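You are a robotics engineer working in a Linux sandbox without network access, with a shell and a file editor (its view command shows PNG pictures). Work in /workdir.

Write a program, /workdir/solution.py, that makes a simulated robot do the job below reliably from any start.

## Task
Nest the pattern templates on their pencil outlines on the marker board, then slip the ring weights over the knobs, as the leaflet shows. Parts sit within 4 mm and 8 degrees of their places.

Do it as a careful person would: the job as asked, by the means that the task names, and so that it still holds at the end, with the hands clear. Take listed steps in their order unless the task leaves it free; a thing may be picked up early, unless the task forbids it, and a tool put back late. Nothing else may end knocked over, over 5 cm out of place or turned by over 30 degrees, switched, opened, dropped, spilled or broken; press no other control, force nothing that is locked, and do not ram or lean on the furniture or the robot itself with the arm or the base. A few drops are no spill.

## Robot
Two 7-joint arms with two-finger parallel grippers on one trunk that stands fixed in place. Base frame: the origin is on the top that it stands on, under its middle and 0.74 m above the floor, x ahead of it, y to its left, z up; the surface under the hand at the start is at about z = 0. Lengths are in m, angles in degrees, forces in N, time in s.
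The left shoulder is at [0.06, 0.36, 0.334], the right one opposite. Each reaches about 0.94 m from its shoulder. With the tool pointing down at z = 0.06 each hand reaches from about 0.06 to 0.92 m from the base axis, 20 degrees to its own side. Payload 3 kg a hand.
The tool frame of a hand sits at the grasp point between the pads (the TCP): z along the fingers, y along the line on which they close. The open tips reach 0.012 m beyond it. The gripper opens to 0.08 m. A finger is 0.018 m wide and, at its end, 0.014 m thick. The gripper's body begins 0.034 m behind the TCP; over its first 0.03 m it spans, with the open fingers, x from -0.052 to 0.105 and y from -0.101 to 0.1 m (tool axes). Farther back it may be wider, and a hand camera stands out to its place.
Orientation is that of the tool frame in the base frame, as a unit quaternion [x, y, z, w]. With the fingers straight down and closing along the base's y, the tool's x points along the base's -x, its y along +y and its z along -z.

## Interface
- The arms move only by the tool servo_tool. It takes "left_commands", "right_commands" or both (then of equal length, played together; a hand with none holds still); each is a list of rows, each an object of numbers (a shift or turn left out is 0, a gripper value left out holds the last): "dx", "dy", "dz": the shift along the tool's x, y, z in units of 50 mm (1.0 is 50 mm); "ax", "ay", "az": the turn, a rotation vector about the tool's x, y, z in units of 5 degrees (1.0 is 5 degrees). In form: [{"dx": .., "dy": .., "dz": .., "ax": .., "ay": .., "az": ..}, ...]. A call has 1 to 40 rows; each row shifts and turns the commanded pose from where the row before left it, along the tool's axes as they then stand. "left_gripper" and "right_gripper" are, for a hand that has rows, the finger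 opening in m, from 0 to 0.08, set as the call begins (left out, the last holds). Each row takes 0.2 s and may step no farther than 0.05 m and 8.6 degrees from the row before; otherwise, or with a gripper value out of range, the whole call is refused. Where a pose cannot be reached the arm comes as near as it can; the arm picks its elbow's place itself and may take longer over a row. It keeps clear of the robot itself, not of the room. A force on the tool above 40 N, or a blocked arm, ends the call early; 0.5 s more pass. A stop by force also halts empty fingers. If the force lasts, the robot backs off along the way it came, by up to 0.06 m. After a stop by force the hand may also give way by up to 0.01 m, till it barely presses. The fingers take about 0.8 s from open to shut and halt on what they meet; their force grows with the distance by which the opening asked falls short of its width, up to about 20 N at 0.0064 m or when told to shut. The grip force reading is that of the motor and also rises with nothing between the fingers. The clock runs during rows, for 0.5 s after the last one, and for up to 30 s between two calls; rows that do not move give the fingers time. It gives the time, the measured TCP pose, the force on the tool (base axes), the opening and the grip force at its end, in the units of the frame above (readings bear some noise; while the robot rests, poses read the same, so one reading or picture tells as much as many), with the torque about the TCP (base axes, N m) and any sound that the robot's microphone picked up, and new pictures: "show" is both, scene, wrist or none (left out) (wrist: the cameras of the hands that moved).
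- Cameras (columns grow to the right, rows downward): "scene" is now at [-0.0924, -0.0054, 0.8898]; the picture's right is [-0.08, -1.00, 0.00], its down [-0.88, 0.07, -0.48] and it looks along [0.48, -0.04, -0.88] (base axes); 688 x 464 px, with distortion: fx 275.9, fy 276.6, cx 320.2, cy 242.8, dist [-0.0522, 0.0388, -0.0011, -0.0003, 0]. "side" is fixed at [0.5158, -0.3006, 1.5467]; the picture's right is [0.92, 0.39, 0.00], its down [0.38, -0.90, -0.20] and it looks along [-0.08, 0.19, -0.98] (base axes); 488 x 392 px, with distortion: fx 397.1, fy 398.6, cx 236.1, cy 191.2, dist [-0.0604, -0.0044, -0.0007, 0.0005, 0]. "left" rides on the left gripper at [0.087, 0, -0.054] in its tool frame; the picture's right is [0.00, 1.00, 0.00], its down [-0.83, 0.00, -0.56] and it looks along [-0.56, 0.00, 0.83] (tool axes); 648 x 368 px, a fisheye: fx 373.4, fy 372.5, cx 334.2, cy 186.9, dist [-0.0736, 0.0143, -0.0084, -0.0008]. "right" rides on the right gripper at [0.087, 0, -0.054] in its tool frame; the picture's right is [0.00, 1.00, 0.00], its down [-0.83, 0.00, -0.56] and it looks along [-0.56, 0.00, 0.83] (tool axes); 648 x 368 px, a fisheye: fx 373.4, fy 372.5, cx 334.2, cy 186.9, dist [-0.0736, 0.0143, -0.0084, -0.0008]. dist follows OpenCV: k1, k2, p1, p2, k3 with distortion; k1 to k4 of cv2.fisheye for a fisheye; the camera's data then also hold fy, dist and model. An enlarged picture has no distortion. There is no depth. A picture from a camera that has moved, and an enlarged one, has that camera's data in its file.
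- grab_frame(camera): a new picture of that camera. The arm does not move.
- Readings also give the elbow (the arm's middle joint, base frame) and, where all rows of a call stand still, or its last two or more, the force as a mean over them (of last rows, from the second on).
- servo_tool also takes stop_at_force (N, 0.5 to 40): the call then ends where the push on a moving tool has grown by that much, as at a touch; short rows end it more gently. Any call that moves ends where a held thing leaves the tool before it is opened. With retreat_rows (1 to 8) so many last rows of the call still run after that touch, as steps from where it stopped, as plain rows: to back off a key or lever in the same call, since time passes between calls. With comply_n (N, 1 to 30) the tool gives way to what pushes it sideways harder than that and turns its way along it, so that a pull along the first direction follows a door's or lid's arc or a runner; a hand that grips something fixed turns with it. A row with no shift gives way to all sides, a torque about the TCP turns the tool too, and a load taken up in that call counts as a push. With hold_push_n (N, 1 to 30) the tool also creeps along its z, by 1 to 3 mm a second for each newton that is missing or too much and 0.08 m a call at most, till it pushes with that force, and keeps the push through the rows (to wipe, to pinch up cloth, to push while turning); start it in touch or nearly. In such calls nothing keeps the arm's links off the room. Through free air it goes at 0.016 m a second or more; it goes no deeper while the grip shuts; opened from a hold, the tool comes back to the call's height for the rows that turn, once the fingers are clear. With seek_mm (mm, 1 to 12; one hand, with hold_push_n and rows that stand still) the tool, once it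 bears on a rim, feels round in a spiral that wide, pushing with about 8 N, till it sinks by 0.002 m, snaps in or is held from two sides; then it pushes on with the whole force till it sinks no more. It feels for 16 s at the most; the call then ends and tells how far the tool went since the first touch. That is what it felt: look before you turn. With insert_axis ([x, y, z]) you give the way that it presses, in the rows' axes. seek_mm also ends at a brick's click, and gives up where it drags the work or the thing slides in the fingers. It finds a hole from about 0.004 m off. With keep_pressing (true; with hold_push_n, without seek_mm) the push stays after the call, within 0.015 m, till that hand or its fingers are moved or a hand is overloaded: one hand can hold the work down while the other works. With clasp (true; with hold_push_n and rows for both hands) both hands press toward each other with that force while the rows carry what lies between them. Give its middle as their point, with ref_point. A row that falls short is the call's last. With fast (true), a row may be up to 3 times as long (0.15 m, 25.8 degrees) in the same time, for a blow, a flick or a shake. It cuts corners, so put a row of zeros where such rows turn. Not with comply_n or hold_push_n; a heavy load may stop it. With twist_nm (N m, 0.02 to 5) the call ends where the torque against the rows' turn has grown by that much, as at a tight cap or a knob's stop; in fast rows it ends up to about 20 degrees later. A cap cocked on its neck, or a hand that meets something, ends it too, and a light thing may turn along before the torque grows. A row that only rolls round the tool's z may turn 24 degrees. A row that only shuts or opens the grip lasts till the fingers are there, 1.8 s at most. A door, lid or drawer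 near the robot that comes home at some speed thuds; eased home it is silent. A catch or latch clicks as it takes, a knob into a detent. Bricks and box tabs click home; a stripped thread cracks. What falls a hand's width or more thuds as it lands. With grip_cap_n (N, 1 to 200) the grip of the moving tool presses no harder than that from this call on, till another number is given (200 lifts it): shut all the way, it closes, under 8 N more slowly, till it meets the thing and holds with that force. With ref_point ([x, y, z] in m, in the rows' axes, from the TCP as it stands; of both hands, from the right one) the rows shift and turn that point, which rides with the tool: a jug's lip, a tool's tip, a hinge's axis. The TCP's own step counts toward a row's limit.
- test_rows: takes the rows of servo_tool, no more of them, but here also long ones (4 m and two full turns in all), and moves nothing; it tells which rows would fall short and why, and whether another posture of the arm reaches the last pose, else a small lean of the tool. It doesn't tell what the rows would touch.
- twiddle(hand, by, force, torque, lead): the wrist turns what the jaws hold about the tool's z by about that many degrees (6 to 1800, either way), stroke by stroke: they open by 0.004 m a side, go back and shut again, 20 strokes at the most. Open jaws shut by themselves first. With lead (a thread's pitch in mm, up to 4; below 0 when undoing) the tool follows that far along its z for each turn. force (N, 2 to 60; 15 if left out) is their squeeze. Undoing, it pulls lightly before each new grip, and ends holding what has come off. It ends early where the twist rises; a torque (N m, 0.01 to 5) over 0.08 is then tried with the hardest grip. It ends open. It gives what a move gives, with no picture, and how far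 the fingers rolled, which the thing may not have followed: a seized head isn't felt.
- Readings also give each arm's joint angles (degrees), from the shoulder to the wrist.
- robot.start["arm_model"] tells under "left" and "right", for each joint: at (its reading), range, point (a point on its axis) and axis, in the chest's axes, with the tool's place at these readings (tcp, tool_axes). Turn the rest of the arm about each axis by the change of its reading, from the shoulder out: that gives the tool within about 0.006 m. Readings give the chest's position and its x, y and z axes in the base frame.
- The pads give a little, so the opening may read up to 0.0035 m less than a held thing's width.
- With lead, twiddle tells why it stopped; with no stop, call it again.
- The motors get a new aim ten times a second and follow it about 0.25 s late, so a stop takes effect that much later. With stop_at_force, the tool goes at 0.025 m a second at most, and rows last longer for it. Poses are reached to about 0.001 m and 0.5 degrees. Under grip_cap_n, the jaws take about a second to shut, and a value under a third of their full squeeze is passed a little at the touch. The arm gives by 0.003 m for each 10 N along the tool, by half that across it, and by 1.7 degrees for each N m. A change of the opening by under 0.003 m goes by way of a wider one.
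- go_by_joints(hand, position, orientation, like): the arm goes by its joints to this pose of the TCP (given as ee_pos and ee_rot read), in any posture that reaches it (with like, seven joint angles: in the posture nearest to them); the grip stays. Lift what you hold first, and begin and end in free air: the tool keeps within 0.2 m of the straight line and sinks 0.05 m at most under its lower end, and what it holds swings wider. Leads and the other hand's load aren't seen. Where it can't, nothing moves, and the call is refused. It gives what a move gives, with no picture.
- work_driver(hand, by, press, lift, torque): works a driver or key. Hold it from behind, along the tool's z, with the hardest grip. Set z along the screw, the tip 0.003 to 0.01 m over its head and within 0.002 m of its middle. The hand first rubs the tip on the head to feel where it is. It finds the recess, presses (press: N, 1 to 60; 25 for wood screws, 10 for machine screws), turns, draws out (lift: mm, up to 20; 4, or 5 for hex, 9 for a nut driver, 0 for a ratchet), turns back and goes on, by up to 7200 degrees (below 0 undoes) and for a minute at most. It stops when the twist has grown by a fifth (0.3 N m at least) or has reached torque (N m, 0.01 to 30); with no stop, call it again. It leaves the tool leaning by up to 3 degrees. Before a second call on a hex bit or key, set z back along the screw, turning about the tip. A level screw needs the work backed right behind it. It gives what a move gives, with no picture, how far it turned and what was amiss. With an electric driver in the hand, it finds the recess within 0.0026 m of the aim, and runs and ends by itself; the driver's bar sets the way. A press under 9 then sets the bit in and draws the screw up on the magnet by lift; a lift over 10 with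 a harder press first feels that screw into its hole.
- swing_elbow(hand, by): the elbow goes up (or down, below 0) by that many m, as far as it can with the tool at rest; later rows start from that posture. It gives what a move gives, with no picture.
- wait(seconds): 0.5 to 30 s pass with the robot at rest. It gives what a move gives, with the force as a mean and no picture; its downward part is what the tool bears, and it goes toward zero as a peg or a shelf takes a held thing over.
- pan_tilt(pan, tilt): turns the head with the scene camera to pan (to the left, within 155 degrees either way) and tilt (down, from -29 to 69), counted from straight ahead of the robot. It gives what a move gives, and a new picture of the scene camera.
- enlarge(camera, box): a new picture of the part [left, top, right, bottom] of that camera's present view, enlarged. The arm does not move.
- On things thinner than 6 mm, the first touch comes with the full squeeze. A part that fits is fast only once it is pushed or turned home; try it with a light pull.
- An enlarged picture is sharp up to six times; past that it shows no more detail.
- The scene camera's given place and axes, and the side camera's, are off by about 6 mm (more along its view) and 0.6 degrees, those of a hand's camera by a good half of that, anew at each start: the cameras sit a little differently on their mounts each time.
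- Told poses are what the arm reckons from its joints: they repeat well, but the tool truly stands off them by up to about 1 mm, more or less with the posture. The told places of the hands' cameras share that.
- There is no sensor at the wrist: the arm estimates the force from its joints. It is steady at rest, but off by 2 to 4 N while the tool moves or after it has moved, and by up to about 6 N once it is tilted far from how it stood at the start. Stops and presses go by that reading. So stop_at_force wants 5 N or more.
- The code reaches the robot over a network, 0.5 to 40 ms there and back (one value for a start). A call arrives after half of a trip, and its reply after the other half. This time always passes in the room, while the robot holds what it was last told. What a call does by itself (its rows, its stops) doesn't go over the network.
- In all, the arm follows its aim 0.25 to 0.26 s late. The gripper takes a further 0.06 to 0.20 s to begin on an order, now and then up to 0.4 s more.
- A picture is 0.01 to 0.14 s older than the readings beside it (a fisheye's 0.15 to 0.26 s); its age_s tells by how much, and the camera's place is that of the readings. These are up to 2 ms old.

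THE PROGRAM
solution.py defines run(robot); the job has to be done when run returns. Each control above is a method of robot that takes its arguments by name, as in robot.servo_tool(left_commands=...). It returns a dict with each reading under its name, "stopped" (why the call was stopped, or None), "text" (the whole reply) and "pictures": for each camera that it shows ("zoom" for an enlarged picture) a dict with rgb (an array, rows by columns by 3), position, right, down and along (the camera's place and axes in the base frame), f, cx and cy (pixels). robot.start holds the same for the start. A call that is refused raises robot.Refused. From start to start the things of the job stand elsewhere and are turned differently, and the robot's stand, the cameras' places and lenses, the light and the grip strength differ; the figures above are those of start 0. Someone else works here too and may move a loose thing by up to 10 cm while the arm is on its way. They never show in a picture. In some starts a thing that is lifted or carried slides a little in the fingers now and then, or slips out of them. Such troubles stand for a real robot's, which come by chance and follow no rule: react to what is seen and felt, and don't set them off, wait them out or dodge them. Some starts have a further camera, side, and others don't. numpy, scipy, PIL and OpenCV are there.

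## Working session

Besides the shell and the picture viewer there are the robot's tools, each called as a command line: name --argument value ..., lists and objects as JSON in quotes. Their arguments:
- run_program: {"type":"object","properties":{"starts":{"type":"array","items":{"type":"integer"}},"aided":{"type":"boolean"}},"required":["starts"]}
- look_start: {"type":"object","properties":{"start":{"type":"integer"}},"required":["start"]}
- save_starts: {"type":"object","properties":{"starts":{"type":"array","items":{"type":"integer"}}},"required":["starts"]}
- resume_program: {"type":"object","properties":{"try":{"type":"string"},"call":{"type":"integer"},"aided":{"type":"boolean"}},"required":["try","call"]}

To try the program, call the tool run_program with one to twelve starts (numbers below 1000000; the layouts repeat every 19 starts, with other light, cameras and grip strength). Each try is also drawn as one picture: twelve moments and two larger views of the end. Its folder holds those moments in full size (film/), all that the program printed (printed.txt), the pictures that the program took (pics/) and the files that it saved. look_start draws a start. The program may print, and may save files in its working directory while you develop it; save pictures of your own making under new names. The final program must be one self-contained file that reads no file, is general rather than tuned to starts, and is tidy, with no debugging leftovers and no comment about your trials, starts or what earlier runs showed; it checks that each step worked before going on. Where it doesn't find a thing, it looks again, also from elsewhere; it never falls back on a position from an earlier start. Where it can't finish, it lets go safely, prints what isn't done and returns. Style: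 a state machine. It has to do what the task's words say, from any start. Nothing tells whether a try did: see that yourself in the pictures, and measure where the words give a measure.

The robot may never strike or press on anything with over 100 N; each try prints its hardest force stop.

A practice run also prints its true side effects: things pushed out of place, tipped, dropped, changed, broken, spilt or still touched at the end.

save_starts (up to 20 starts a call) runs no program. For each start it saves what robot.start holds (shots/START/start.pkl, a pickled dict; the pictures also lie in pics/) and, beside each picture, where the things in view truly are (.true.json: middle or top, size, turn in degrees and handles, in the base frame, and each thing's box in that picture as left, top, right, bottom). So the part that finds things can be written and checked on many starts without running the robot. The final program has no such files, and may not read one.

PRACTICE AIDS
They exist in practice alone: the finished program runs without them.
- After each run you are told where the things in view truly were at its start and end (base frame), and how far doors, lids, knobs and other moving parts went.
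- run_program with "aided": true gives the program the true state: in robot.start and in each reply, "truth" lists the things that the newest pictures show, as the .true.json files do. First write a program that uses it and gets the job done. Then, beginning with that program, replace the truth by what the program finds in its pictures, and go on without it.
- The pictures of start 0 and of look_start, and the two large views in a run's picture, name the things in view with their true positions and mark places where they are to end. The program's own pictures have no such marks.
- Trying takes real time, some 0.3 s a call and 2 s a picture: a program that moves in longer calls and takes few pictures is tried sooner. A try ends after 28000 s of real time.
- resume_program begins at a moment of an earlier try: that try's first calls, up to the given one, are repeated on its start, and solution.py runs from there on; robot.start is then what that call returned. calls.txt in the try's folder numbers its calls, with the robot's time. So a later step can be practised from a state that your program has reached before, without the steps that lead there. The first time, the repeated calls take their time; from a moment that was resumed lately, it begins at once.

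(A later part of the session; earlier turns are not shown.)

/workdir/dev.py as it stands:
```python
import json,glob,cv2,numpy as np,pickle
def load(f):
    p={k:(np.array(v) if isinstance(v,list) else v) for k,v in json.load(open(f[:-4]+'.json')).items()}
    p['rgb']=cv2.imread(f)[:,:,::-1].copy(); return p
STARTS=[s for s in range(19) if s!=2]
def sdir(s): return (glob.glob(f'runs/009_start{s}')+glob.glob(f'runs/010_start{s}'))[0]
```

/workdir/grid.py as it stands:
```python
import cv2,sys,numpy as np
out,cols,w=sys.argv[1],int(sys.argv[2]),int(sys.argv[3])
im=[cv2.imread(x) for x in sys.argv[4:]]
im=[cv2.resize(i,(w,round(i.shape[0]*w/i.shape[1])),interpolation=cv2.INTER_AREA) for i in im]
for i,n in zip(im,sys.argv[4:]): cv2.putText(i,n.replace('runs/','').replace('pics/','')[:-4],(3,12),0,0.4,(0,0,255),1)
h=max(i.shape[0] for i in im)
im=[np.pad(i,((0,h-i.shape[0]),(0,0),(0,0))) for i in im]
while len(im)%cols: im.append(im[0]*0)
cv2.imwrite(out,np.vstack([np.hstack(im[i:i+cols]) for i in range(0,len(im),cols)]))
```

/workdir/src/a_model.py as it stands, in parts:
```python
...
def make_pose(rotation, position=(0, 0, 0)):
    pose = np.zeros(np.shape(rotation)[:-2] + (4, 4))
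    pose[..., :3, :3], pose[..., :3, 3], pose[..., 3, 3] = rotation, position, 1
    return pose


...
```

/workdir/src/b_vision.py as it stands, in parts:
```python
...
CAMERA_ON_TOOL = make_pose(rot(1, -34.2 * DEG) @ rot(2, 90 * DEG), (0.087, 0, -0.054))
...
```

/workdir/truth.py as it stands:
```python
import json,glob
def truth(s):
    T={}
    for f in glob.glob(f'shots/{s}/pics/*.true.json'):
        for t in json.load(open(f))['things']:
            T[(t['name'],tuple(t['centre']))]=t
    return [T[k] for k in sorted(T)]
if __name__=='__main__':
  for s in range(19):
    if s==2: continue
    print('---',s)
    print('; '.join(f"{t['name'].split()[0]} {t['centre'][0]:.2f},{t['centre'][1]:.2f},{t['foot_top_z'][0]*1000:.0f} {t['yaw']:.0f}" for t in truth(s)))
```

```bash
cd /workdir && cat t7.py; python3 truth.py; ls runs/009_start0 runs/009_start0/pics runs/008_start0/pics; cat solution.py | tail -30
```

```text
exec(open('src/a_model.py').read()+open('src/b_vision.py').read())
from dev import *
from truth import truth
import time
np.set_printoptions(precision=3,suppress=True,linewidth=170)
B=Board()
for s in STARTS:
    t0=time.time()
    d=pickle.load(open(f'shots/{s}/start.pkl','rb'))
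    cams={k:Camera(d['pictures'][k]) for k in('left','right')}
    V=[View(load(f'{sdir(s)}/pics/00{i}_zoom.png'),cams[k],.08) for i,k in((3,'left'),(4,'right'))]
    top=TopView(V,(.35,0),.9,.004)
    table,half=find_table(top); on=top.inside(apply(table,at_height(rectangle(*half),0)))
    b=find_board(top,on); free=on&~top.inside(apply(b,at_height(BOARD_OUTSIDE,0)))
    L=find_leaflet(top,table,free); free&=~top.inside(apply(L,at_height(LEAFLET_FOOT,0)))
    tr=find_trays(V,top,free)
    tb=[t for t in truth(s) if 'marker' in t['name']][0]
    print(s,'tab',np.r_[table[0,3]+half[0],table[1,3]+half[1],table[1,3]-half[1]],round(yaw_of(table)/DEG,1),'b',b[:2,3]-tb['centre'][:2],round((yaw_of(b)/DEG-tb['yaw'])%180),'L',L[:2,3],round(yaw_of(L)/DEG),[np.r_[t.mean(0),np.linalg.norm(t[0]-t[1]),np.linalg.norm(t[1]-t[2])].round(3).tolist() for t in tr],round(time.time()-t0,1))
--- 0
cuff 0.37,-0.27,6 -90; diamond 0.27,-0.28,6 -4; marker 0.33,0.01,0 165; placket 0.46,-0.27,6 -90; pocket 0.28,0.27,6 90; pocket 0.36,0.27,6 -90; pocket 0.36,0.42,6 90; pocket 0.63,0.42,0 94; ring 0.27,0.45,6 -86; ring 0.45,0.37,6 1; ring 0.45,0.46,6 -90; ring 0.46,0.56,0 -76; sleeve 0.40,-0.54,0 -161; vent 0.18,-0.43,0 125; vent 0.28,-0.42,6 57; zip 0.59,-0.45,0 87
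--- 1
cuff 0.37,-0.37,6 -90; diamond 0.17,-0.21,0 9; marker 0.35,-0.09,0 -90; placket 0.46,-0.37,6 -90; pocket 0.19,0.15,0 89; pocket 0.28,0.32,6 -90; pocket 0.36,0.17,6 -90; pocket 0.39,0.36,6 -175; ring 0.29,0.21,6 -117; ring 0.43,0.21,6 -159; ring 0.52,0.21,0 158; ring 0.64,0.28,0 -58; sleeve 0.46,-0.52,6 -90; vent 0.14,-0.60,0 -70; vent 0.56,-0.50,0 27; zip 0.36,-0.52,6 -170
--- 3
cuff 0.37,-0.37,6 -90; diamond 0.26,-0.40,6 50; marker 0.34,-0.09,0 -91; placket 0.46,-0.37,6 -90; pocket 0.28,0.17,6 90; pocket 0.28,0.32,6 -90; pocket 0.36,0.17,6 -90; pocket 0.36,0.32,6 90; ring 0.11,0.22,0 -18; ring 0.41,0.47,0 131; ring 0.44,0.15,6 124; ring 0.56,0.18,0 -152; sleeve 0.65,-0.44,0 122; vent 0.32,-0.52,6 -155; vent 0.42,-0.56,6 -67; zip 0.31,-0.65,0 -169
--- 4
cuff 0.37,-0.37,6 -90; diamond 0.27,-0.55,6 -12; marker 0.33,-0.08,0 3; placket 0.46,-0.37,6 -90; pocket 0.16,0.23,0 -97; pocket 0.28,0.17,6 90; pocket 0.36,0.17,6 -90; pocket 0.59,0.25,0 -95; ring 0.30,0.28,6 75; ring 0.45,0.28,6 27; ring 0.45,0.11,6 -33; ring 0.58,0.43,0 171; sleeve 0.46,-0.52,6 -90; vent 0.10,-0.47,0 30; vent 0.57,-0.44,0 88; zip 0.37,-0.53,6 -90
--- 5
cuff 0.32,-0.12,6 -90; diamond 0.11,-0.10,0 7; marker 0.33,0.16,0 -92; placket 0.41,-0.12,6 -90; pocket 0.23,0.42,6 90; pocket 0.23,0.57,6 -90; pocket 0.31,0.57,6 90; pocket 0.35,0.41,6 -92; ring 0.12,0.58,0 -13; ring 0.40,0.72,0 160; ring 0.41,0.40,6 89; ring 0.56,0.60,0 -167; sleeve 0.41,-0.27,6 -90; vent 0.22,-0.30,6 -127; vent 0.57,-0.20,0 -163; zip 0.11,-0.23,0 95
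--- 6
cuff 0.64,-0.23,0 -102; diamond 0.33,-0.10,6 8; marker 0.34,0.11,0 -93; placket 0.26,-0.17,6 91; pocket 0.28,0.37,6 90; pocket 0.28,0.52,6 -90; pocket 0.36,0.37,6 -90; pocket 0.36,0.52,6 90; ring 0.43,0.65,0 -123; ring 0.45,0.44,6 156; ring 0.55,0.54,0 145; ring 0.59,0.44,0 -89; sleeve 0.46,-0.32,6 -90; vent 0.12,-0.12,0 -75; vent 0.34,-0.31,6 44; zip 0.07,-0.23,0 34
--- 7
cuff 0.32,-0.12,6 -90; diamond 0.11,-0.07,0 143; marker 0.34,0.17,0 -92; placket 0.41,-0.12,6 -90; pocket 0.09,0.54,0 -87; pocket 0.23,0.57,6 -90; pocket 0.31,0.57,6 90; pocket 0.39,0.45,6 89; ring 0.23,0.40,6 130; ring 0.36,0.72,0 -140; ring 0.51,0.46,0 169; ring 0.57,0.57,0 -25; sleeve 0.41,-0.27,6 -90; vent 0.20,-0.18,6 -50; vent 0.53,-0.38,0 111; zip 0.31,-0.30,6 176
--- 8
cuff 0.37,-0.37,6 -90; diamond 0.17,-0.20,0 177; marker 0.36,-0.09,0 -89; placket 0.46,-0.37,6 -90; pocket 0.18,0.00,0 89; pocket 0.28,0.32,6 -90; pocket 0.34,0.15,6 34; pocket 0.36,0.32,6 90; ring 0.17,0.22,0 -34; ring 0.46,0.18,6 60; ring 0.51,0.44,0 92; ring 0.60,0.41,0 -13; sleeve 0.57,-0.56,0 79; vent 0.21,-0.59,0 -134; vent 0.37,-0.65,0 -11; zip 0.56,-0.41,0 85
--- 9
cuff 0.32,-0.12,6 -90; diamond 0.27,-0.29,6 173; marker 0.30,0.15,0 -90; placket 0.41,-0.12,6 -90; pocket 0.04,0.52,0 56; pocket 0.23,0.42,6 90; pocket 0.31,0.42,6 -90; pocket 0.57,0.56,0 -48; ring 0.25,0.53,6 52; ring 0.35,0.71,0 -102; ring 0.40,0.38,6 -90; ring 0.42,0.47,6 -157; sleeve 0.41,-0.36,0 179; vent 0.24,-0.06,6 -119; vent 0.39,-0.25,6 -74; zip 0.55,-0.20,0 92
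--- 10
cuff 0.17,-0.47,0 109; diamond 0.39,-0.35,6 78; marker 0.34,-0.09,0 -90; placket 0.46,-0.37,6 -90; pocket 0.27,0.32,6 -89; pocket 0.27,0.17,6 91; pocket 0.35,0.32,6 91; pocket 0.35,0.17,6 -89; ring 0.46,0.15,6 -145; ring 0.54,0.37,0 -57; ring 0.57,0.24,0 -76; ring 0.60,0.14,0 -19; sleeve 0.46,-0.52,6 -90; vent 0.21,-0.64,0 121; vent 0.28,-0.29,6 -60; zip 0.32,-0.51,6 -142
--- 11
cuff 0.32,-0.12,6 -90; diamond 0.23,-0.07,6 -70; marker 0.25,0.15,0 -7; placket 0.41,-0.12,6 -90; pocket 0.10,0.53,0 66; pocket 0.23,0.57,6 -90; pocket 0.28,0.41,6 -3; pocket 0.33,0.71,0 176; ring 0.30,0.51,6 94; ring 0.39,0.58,6 180; ring 0.49,0.45,0 100; ring 0.57,0.49,0 -167; sleeve 0.49,-0.21,0 110; vent 0.43,-0.39,0 -103; vent 0.50,-0.09,0 51; zip 0.05,-0.12,0 -83
--- 12
cuff 0.37,-0.37,6 -90; diamond 0.28,-0.32,6 -70; marker 0.38,-0.10,0 -90; placket 0.46,-0.37,6 -90; pocket 0.28,0.17,6 90; pocket 0.28,0.32,6 -90; pocket 0.35,0.16,6 89; pocket 0.41,0.32,6 174; ring 0.28,0.47,0 97; ring 0.30,-0.51,6 -21; ring 0.55,0.21,0 -89; ring 0.58,0.27,0 -26; ring 0.62,0.20,0 165; sleeve 0.17,-0.42,0 -84; vent 0.47,-0.54,6 -101; zip 0.18,-0.56,0 125
--- 13
cuff 0.37,-0.37,6 -90; diamond 0.28,-0.50,6 170; marker 0.35,-0.10,0 -87; placket 0.46,-0.37,6 -90; pocket 0.26,0.18,6 89; pocket 0.26,0.33,6 -91; pocket 0.35,0.17,6 -91; pocket 0.35,0.33,6 89; ring 0.32,0.48,0 16; ring 0.43,0.31,6 -89; ring 0.60,0.43,0 -6; ring 0.65,0.22,0 171; sleeve 0.57,-0.57,0 -52; vent 0.12,-0.47,0 -155; vent 0.34,-0.66,0 96; zip 0.37,-0.53,6 -90
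--- 14
cuff 0.37,-0.37,6 -90; diamond 0.41,-0.54,6 -175; marker 0.36,-0.09,0 -89; placket 0.46,-0.37,6 -90; pocket 0.16,0.22,0 88; pocket 0.28,0.17,6 90; pocket 0.28,0.32,6 -90; pocket 0.36,0.32,6 90; ring 0.15,0.06,0 157; ring 0.37,0.47,0 81; ring 0.44,0.19,6 -1; ring 0.60,0.20,0 127; sleeve 0.32,-0.64,0 171; vent 0.14,-0.45,0 91; vent 0.17,-0.30,0 23; zip 0.61,-0.40,0 30
--- 15
cuff 0.15,-0.16,0 90; diamond 0.20,-0.57,0 -123; marker 0.37,-0.09,0 -89; placket 0.40,-0.32,6 8; pocket 0.25,0.20,6 82; pocket 0.27,0.35,6 -98; pocket 0.34,0.19,6 -98; pocket 0.36,0.34,6 82; ring 0.44,0.32,6 93; ring 0.44,0.15,6 49; ring 0.55,0.18,0 -92; ring 0.65,0.27,0 92; sleeve 0.50,-0.65,0 -16; vent 0.17,-0.45,0 -140; vent 0.27,-0.37,6 -123; zip 0.39,-0.53,6 96
--- 16
cuff 0.37,-0.27,6 -90; diamond 0.16,-0.25,0 143; marker 0.28,-0.00,0 176; placket 0.46,-0.27,6 -90; pocket 0.28,0.27,6 90; pocket 0.28,0.42,6 -90; pocket 0.36,0.27,6 -90; pocket 0.36,0.42,6 90; ring 0.43,0.32,6 -108; ring 0.57,0.29,0 2; ring 0.58,0.54,0 -169; ring 0.65,0.44,0 -171; sleeve 0.42,-0.52,0 179; vent 0.30,-0.19,6 83; vent 0.62,-0.43,0 -58; zip 0.28,-0.54,0 -30
--- 17
cuff 0.40,-0.64,0 -4; diamond 0.38,-0.33,6 92; marker 0.30,-0.09,0 -90; placket 0.36,-0.41,6 -174; pocket 0.23,0.17,6 90; pocket 0.23,0.32,6 -90; pocket 0.31,0.32,6 90; pocket 0.39,0.46,0 177; ring 0.41,0.21,6 -58; ring 0.52,0.47,0 -21; ring 0.59,0.27,0 106; ring 0.62,0.19,0 -40; sleeve 0.53,-0.49,0 -121; vent 0.10,-0.24,0 -143; vent 0.28,-0.35,6 -87; zip 0.32,-0.53,6 -90
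--- 18
cuff 0.37,-0.17,6 -90; diamond 0.53,-0.20,0 93; marker 0.31,0.11,0 176; placket 0.46,-0.17,6 -90; pocket 0.28,0.37,6 90; pocket 0.31,0.51,6 -174; pocket 0.41,0.33,6 3; pocket 0.62,0.45,0 87; ring 0.39,0.66,0 114; ring 0.46,0.48,6 -99; ring 0.54,0.37,0 -52; ring 0.55,0.65,0 116; sleeve 0.14,-0.23,0 101; vent 0.09,-0.10,0 -168; vent 0.51,-0.42,0 124; zip 0.28,-0.33,6 -106
runs/008_start0/pics:
000_left.json
000_left.png
000_right.json
000_right.png
000_scene.json
000_scene.png
000_side.json
000_side.png
003_zoom.json
003_zoom.png
004_zoom.json
004_zoom.png
007_zoom.json
007_zoom.png
008_zoom.json
008_zoom.png
009_zoom.json
009_zoom.png
010_zoom.json
010_zoom.png
011_zoom.json
011_zoom.png
013_zoom.json
013_zoom.png
015_zoom.json
015_zoom.png
018_zoom.json
018_zoom.png
020_zoom.json
020_zoom.png
022_zoom.json
022_zoom.png
025_zoom.json
025_zoom.png
027_zoom.json
027_zoom.png
029_zoom.json
029_zoom.png
031_zoom.json
031_zoom.png
032_left.json
032_left.png
035_zoom.json
035_zoom.png
036_zoom.json
036_zoom.png
037_left.json
037_left.png

runs/009_start0:
calls.txt
film
film.png
pics
printed.txt
solution.py

runs/009_start0/pics:
000_left.json
000_left.png
000_right.json
000_right.png
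000_scene.json
000_scene.png
000_side.json
000_side.png
003_zoom.json
003_zoom.png
004_zoom.json
004_zoom.png
007_zoom.json
007_zoom.png
010_zoom.json
010_zoom.png
def allik(k,R,p,step=2.):
    q7=np.radians(np.arange(-208,119,step))
    Q=np.vstack([k.ik(R,np.array(p,float),q7,b,f) for b in (1,-1) for f in (1,-1)])
    return Q[((Q>k.lo+.01)&(Q<k.hi-.01)).all(1)]
def near(k,R,p,q):
    Q=allik(k,R,p)
    return Q[np.argmin(((Q-np.radians(q))**2).sum(1))] if len(Q) else None
def extra(r): return [l for l in r['text'].split('\n') if not l.startswith(('left_','right_','chest','t:','head','left joints','right joints'))]
def servo(robot,r,side,dp,n=4,**kw):
    R=Rotation.from_quat(r[side+'_ee_rot']).as_matrix(); d=R.T@np.array(dp)/n/0.05
    rows=[dict(dx=d[0],dy=d[1],dz=d[2])]*n
    t=robot.test_rows(**{side+'_commands':rows}); print('  test',t)
    r=robot.servo_tool(**{side+'_commands':rows},**kw)
    print('servo',r['t'],r[side+'_ee_pos'],r[side+'_joint angles'],r[side+'_force'],r['stopped'],extra(r))
    return r
CAM=np.array([.087,0,-.054])
def camto(robot,k,side,c,yaw,lean):
    R=down(np.radians(yaw),np.radians(lean)); p=np.array(c)-R@CAM
    Q=allik(k,R,p); q=Q[np.argmin(np.abs(Q[:,2])+.3*np.abs(Q[:,4]))]
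    R,p=k.fk(q)
    return robot.go_by_joints(hand=side,position=p.tolist(),orientation=Rotation.from_matrix(R).as_quat().tolist(),like=np.degrees(q).tolist())
def run(robot):
    K={s:Kin(robot.start,s) for s in ('left','right')}
    def z(side,box): robot.enlarge(camera=side,box=box)
    camto(robot,K['left'],'left',[.32,.3,.52],180,18)
    camto(robot,K['right'],'right',[.32,-.3,.52],180,18)
    for s in K: z(s,[44,60,624,314])
    camto(robot,K['right'],'right',[.3,-.05,.45],180,30); z('right',[44,60,624,314])
    camto(robot,K['right'],'right',[.32,-.3,.52],180,18)
    camto(robot,K['left'],'left',[.3,.08,.45],180,30); z('left',[44,60,624,314])
```

View /workdir/start0/pics/000_scene.png

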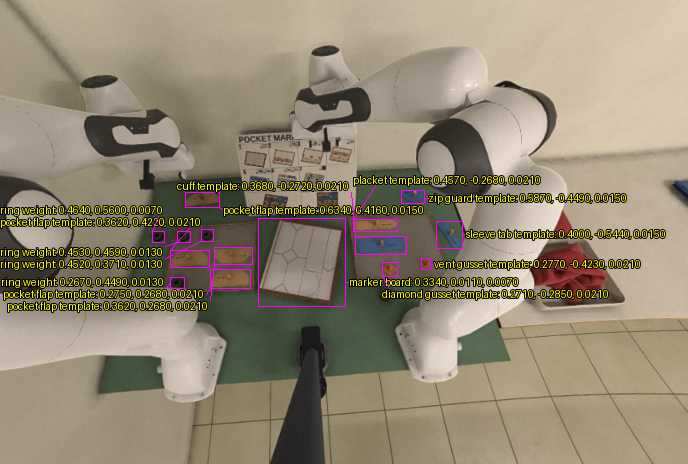

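```bash
cd /workdir && python3 grid.py /tmp/a.png 3 640 runs/009_start0/pics/003_zoom.png runs/009_start0/pics/004_zoom.png runs/009_start0/pics/007_zoom.png runs/009_start11/pics/003_zoom.png runs/009_start11/pics/004_zoom.png runs/009_start11/pics/010_zoom.png; python3 grid.py /tmp/b.png 6 320 runs/008_start0/pics/0[0-3]?_zoom.png; cat runs/008_start0/calls.txt | cut -c1-200
```

```text
1 2.0 s go_by_joints
2 4.0 s go_by_joints
3 4.0 s enlarge
4 4.0 s enlarge
5 5.9 s go_by_joints
6 5.9 s enlarge
7 6.0 s enlarge
8 6.0 s enlarge
9 6.0 s enlarge
10 6.1 s enlarge
11 8.2 s go_by_joints
12 8.2 s enlarge
13 9.5 s go_by_joints
14 9.5 s enlarge
15 11.0 s go_by_joints
16 11.0 s enlarge
17 12.3 s go_by_joints
18 12.3 s enlarge
19 14.5 s go_by_joints
20 14.5 s enlarge
21 16.8 s go_by_joints
22 16.8 s enlarge
23 18.0 s go_by_joints
24 18.0 s enlarge
25 19.3 s go_by_joints
26 19.4 s enlarge
27 21.7 s go_by_joints
28 21.7 s enlarge
29 21.8 s grab_frame
30 23.2 s go_by_joints
31 23.2 s enlarge
32 23.3 s enlarge
33 23.3 s grab_frame
```

View /tmp/a.png

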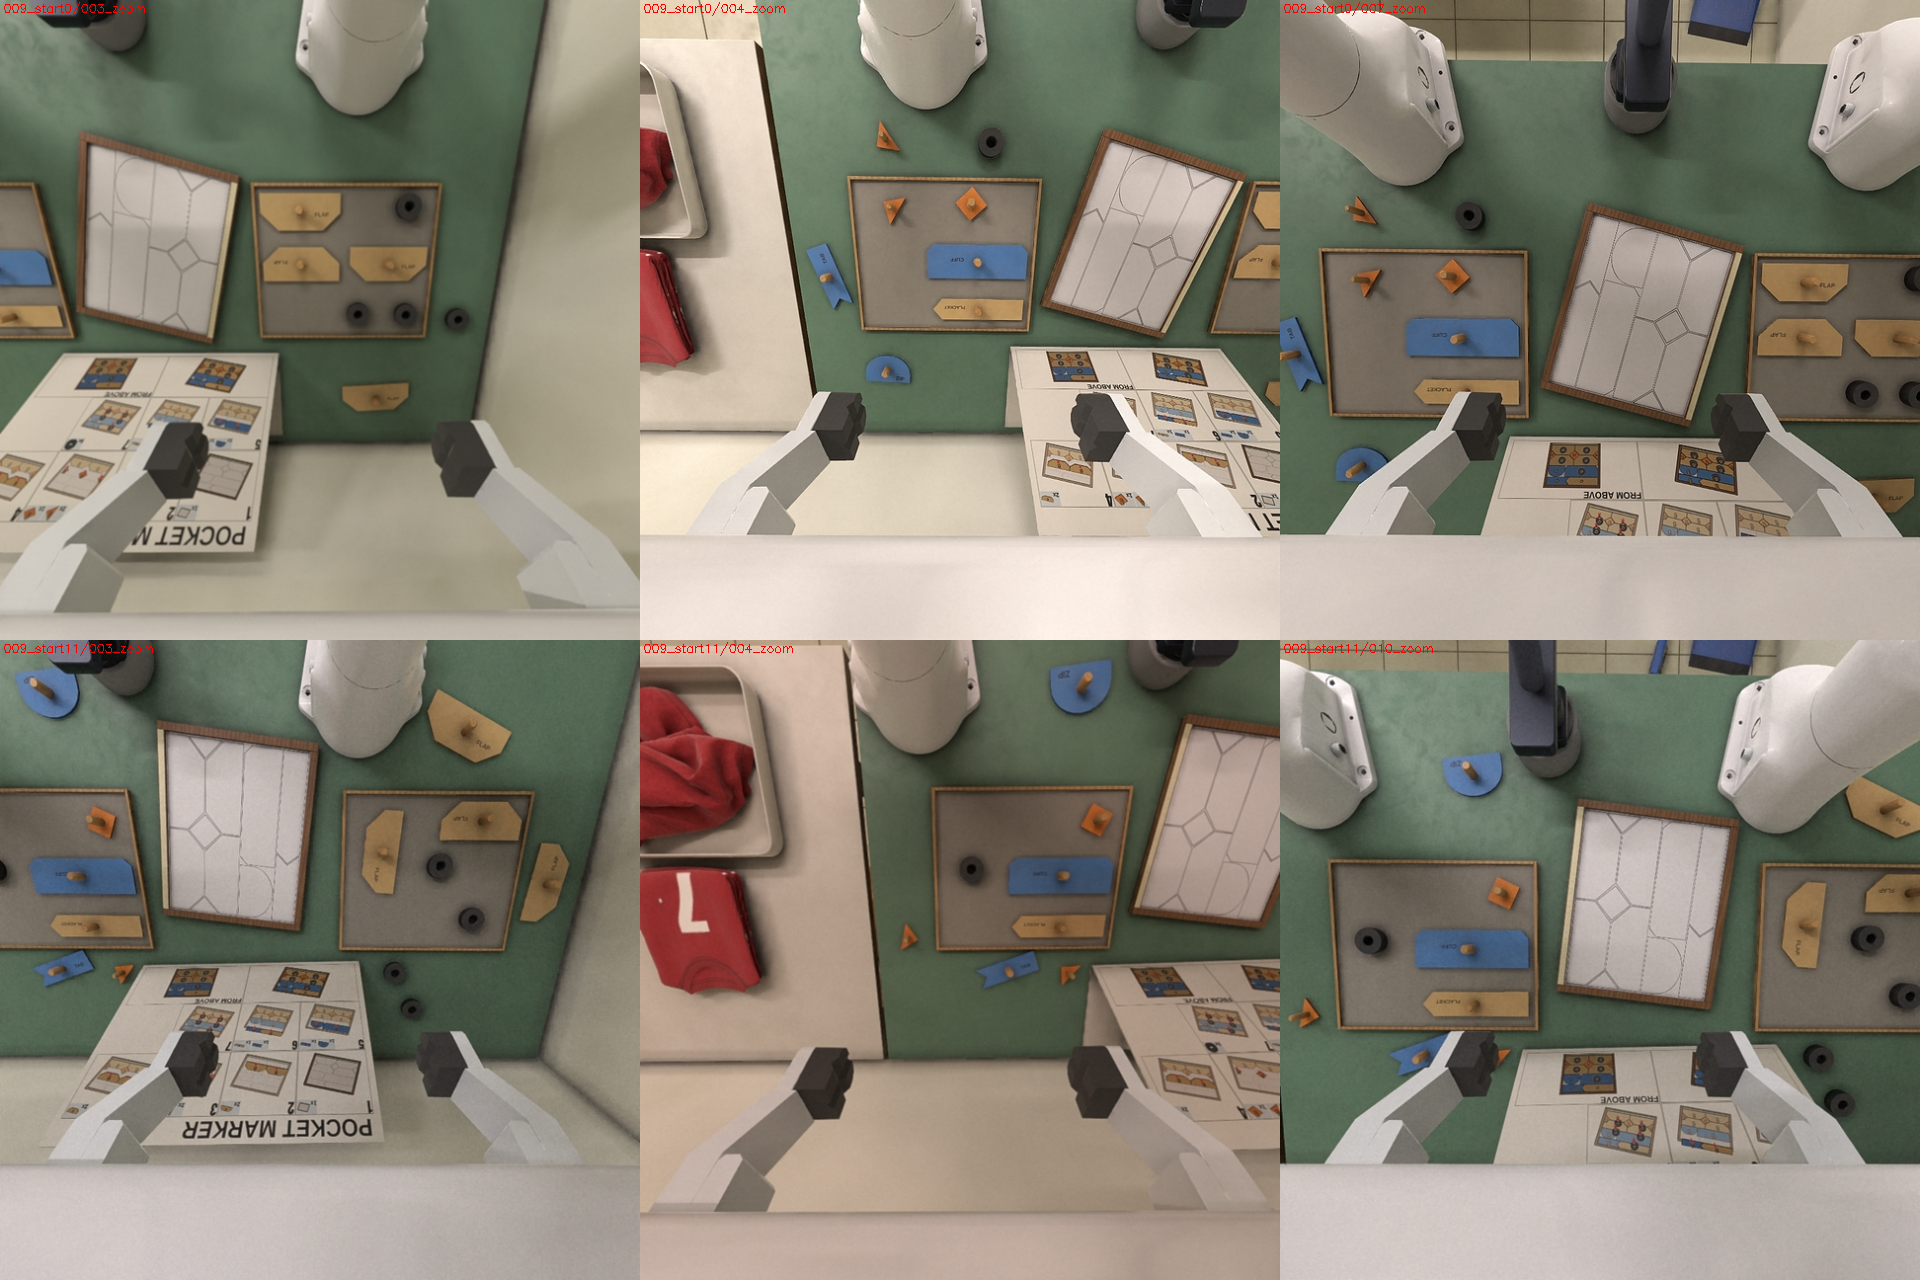

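View /tmp/b.png

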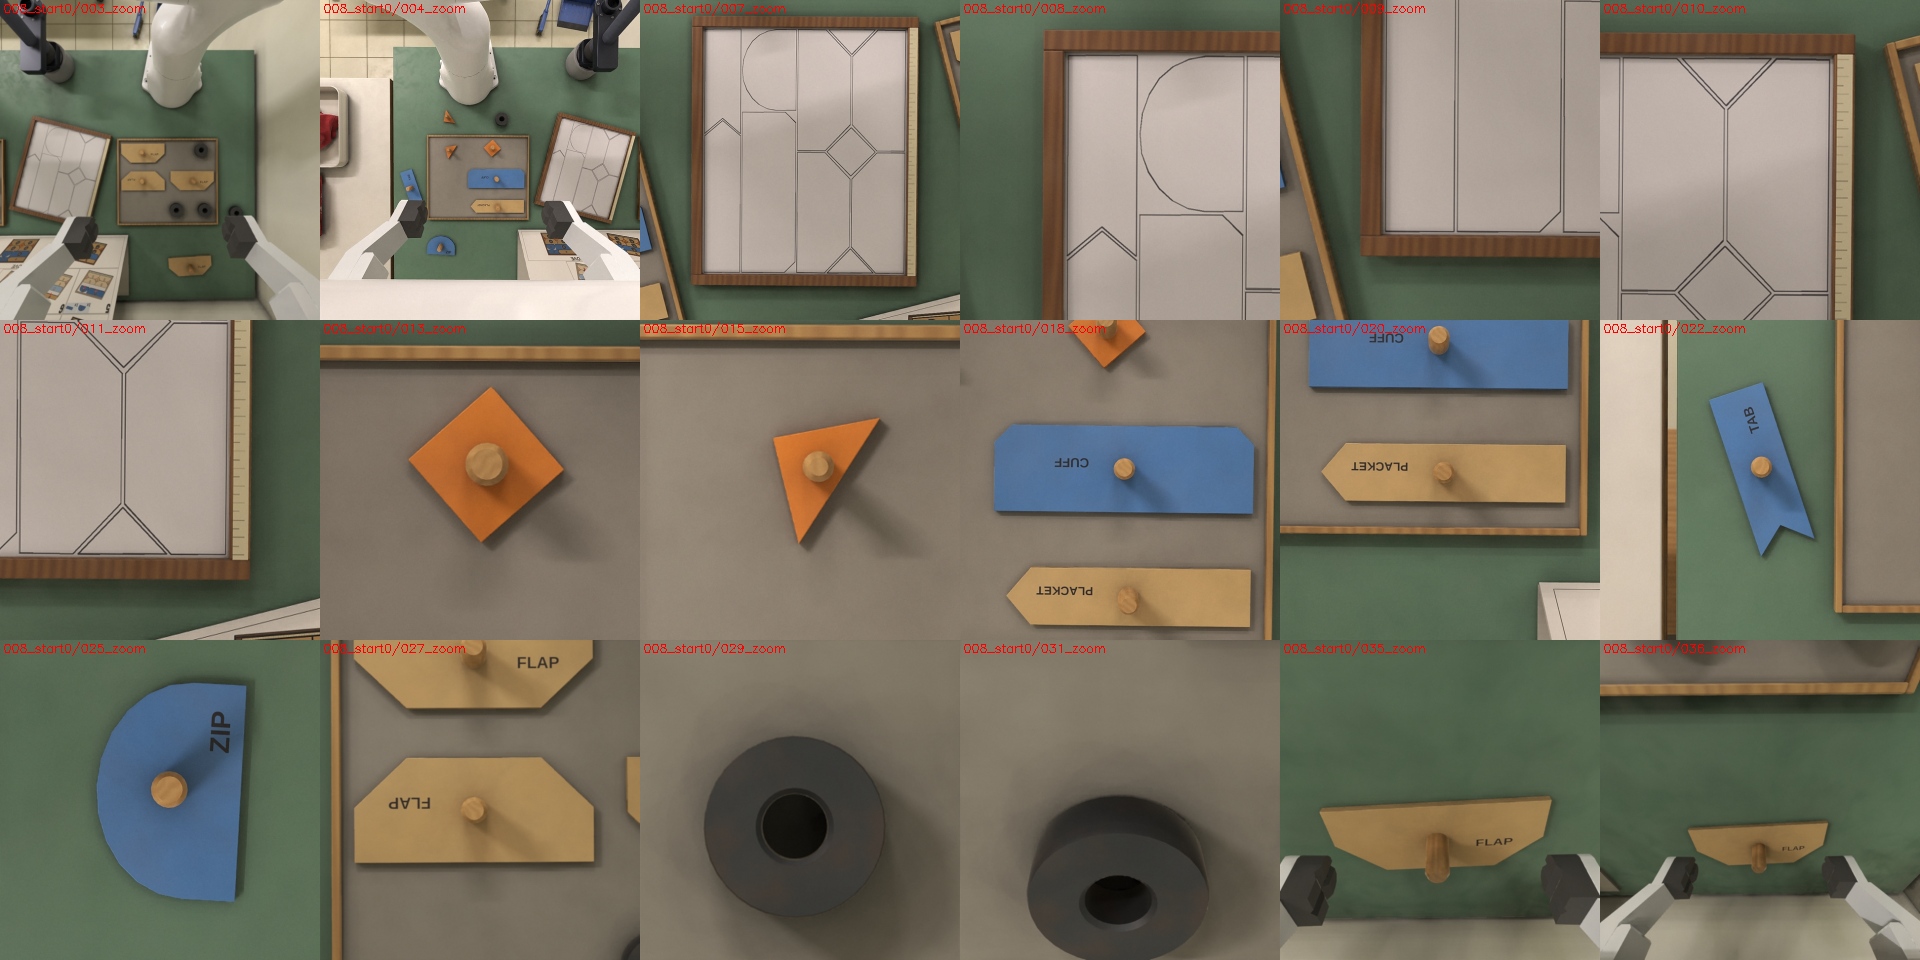

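```bash
cd /workdir && cat runs/008_start0/pics/007_zoom.json; echo; cat > /tmp/c.py <<'E'
exec(open('src/a_model.py').read()+open('src/b_vision.py').read())
from dev import *
np.set_printoptions(precision=4,suppress=True,linewidth=170)
for s in STARTS:
    d=pickle.load(open(f'shots/{s}/start.pkl','rb'))
    o=[]
    for k in('left','right'):
        p=d['pictures'][k]
        T=make_pose(Rotation.from_quat(d[k+'_ee_rot']).as_matrix(),d[k+'_ee_pos'])
        C=make_pose(np.c_[p['right'],p['down'],p['along']],p['position'])
        E=np.linalg.inv(T@CAMERA_ON_TOOL)@C
        o+=[np.array(d[k+'_ee_pos']).round(2),(E[:3,3]*1000).round(1),np.degrees(Rotation.from_matrix(E[:3,:3]).as_rotvec()).round(2)]
    print(s,*o)
print({k:v for k,v in p.items() if k!='rgb'}); print(d.keys()); print(d['arm_model']['left'])
E
python3 - <<'E'
exec(open('/tmp/c.py').read())
E
```

```text
{"position": [0.3334, 0.0104, 0.5994], "right": [0.2525, 0.9676, -0.0018], "down": [0.9676, -0.2525, 0.0044], "along": [0.0038, -0.0028, -1.0], "f": 1073.6, "cx": 324.6, "cy": 323.6, "age_s": 0.182}
0 [0.5  0.4  0.28] [0.  0.1 0.2] [ 0.01 -0.01 -0.07] [ 0.62 -0.08  0.26] [-1.1 -0.5  0.4] [ 0.01 -0.   -0.05]
1 [0.53 0.22 0.27] [-0.4  0.6  0.3] [-0.    0.11 -0.03] [ 0.61 -0.31  0.31] [0.3 0.1 1.4] [-0.04  0.07  0.03]
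3 [0.52 0.22 0.32] [-0.1  0.6  0.3] [-0.01 -0.06  0.04] [ 0.51 -0.22  0.28] [0.7 0.9 1.3] [-0.01 -0.06  0.08]
4 [0.66 0.15 0.29] [0.3 0.3 1.4] [-0.14 -0.01  0.07] [ 0.42 -0.34  0.28] [ 0.9 -0.1  0.8] [-0.11  0.01  0.16]
5 [0.44 0.49 0.35] [0.3 0.3 0.2] [-0.01 -0.    0.03] [0.53 0.08 0.33] [ 1.3 -0.3  0.5] [0.01 0.06 0.  ]
6 [0.38 0.49 0.31] [0.1 0.3 0.4] [0.02 0.03 0.07] [0.56 0.03 0.33] [0.4 0.8 0.8] [0.08 0.09 0.04]
7 [0.32 0.48 0.33] [-0.1  0.4  0.3] [-0.06  0.07  0.01] [0.56 0.1  0.29] [-0.9 -0.3  0.6] [-0.04  0.04  0.04]
8 [0.63 0.24 0.3 ] [-0.1  0.1  0.2] [0.03 0.05 0.05] [ 0.52 -0.21  0.34] [-0.9 -0.9  0. ] [-0.02  0.05  0.06]
9 [0.48 0.47 0.33] [-0.2  0.2  0. ] [-0.04 -0.02 -0.03] [0.63 0.02 0.32] [-0.9 -0.9  0.3] [-0.06 -0.02 -0.07]
10 [0.62 0.15 0.31] [0.1 0.2 0.3] [-0.06 -0.05  0.08] [ 0.48 -0.23  0.31] [-0.8  0.4  1. ] [-0.06 -0.03  0.06]
11 [0.39 0.57 0.34] [-0.   0.7  0.4] [-0.14 -0.02 -0.01] [0.48 0.03 0.33] [0.5 1.1 1.3] [-0.07 -0.01  0.04]
12 [0.55 0.11 0.3 ] [-0.3 -0.   0.4] [-0.01  0.07 -0.04] [ 0.49 -0.32  0.3 ] [-0.9  0.2  0.8] [0.02 0.02 0.01]
13 [0.48 0.21 0.31] [-0.1  0.3  0.3] [ 0.12 -0.02 -0.09] [ 0.58 -0.29  0.29] [-0.5  1.1  1.4] [-0.02 -0.05 -0.03]
14 [0.6  0.13 0.3 ] [0.4 0.4 0.3] [-0.07 -0.09 -0.06] [ 0.55 -0.32  0.24] [1.5 0.4 1.1] [-0.1  -0.11 -0.02]
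15 [0.59 0.11 0.31] [-0.1  0.2 -0.1] [-0.03  0.04  0.04] [ 0.54 -0.3   0.28] [-1.2 -0.1  0.5] [ 0.01 -0.02  0.1 ]
16 [0.44 0.29 0.32] [-0.2  0.8  0.4] [-0.02  0.08 -0.  ] [ 0.6  -0.15  0.24] [0.7 0.8 1.4] [-0.    0.07 -0.02]
17 [0.6  0.21 0.34] [0.1 0.  0.5] [-0.1  -0.06  0.02] [ 0.52 -0.34  0.26] [ 0.6 -0.8  0.2] [-0.04 -0.05  0.04]
18 [0.48 0.45 0.3 ] [-0.2 -2.   0.2] [-0.03  0.01  0.11] [ 0.69 -0.03  0.28] [-0.8 -0.3  0.9] [-0.05  0.    0.1 ]
{'position': array([ 0.6001, -0.035 ,  0.3342]), 'right': array([0.0014, 1.    , 0.0011]), 'down': array([ 0.8266, -0.0018,  0.5628]), 'along': array([ 0.5628,  0.    , -0.8266]), 'f': 373.4, 'cx': 334.2, 'cy': 186.9, 'fy': 372.5, 'dist': array([-0.0736,  0.0143, -0.0084, -0.0008]), 'model': 'fisheye', 'age_s': 0.211}
dict_keys(['stopped', 'text', 't', 'left_ee_pos', 'left_ee_rot', 'left_force', 'left_moment', 'left_gripper_width', 'left_grip_force', 'left_joint angles', 'left_elbow', 'right_ee_pos', 'right_ee_rot', 'right_force', 'right_moment', 'right_gripper_width', 'right_grip_force', 'right_joint angles', 'right_elbow', 'chest position', 'chest axes', 'pictures', 'arm_model'])
{'at': [-12.66, -17.14, 0.68, 142.7, 0.25, 54.43, -12.12], 'range': [[-164.0, 164.0], [-99.0, 99.0], [-164.0, 164.0], [6.0, 174.0], [-164.0, 164.0], [-33.0, 179.0], [-209.0, 119.0]], 'point': [[0.06, 0.36, 0.0], [0.06, 0.36, 0.0], [-0.0309, 0.3396, 0.302], [0.0463, 0.3559, 0.3263], [0.3986, 0.4314, 0.1701], [0.3986, 0.4314, 0.1701], [0.4847, 0.45, 0.0631]], 'axis': [[0.0, 0.0, -1.0], [-0.2191, 0.9757, 0.0], [0.2875, 0.0646, -0.9556], [-0.2081, 0.9781, 0.0035], [-0.7952, -0.1712, 0.5816], [-0.2105, 0.9776, 0.0], [-0.0001, 0.0, 1.0]], 'slides': [False, False, False, False, False, False, False], 'tcp': [0.4847, 0.45, -0.0369], 'tool_axes': [[-1.0, -0.0005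, -0.0001], [-0.0005, 1.0, 0.0], [0.0001, 0.0, -1.0]]}
```

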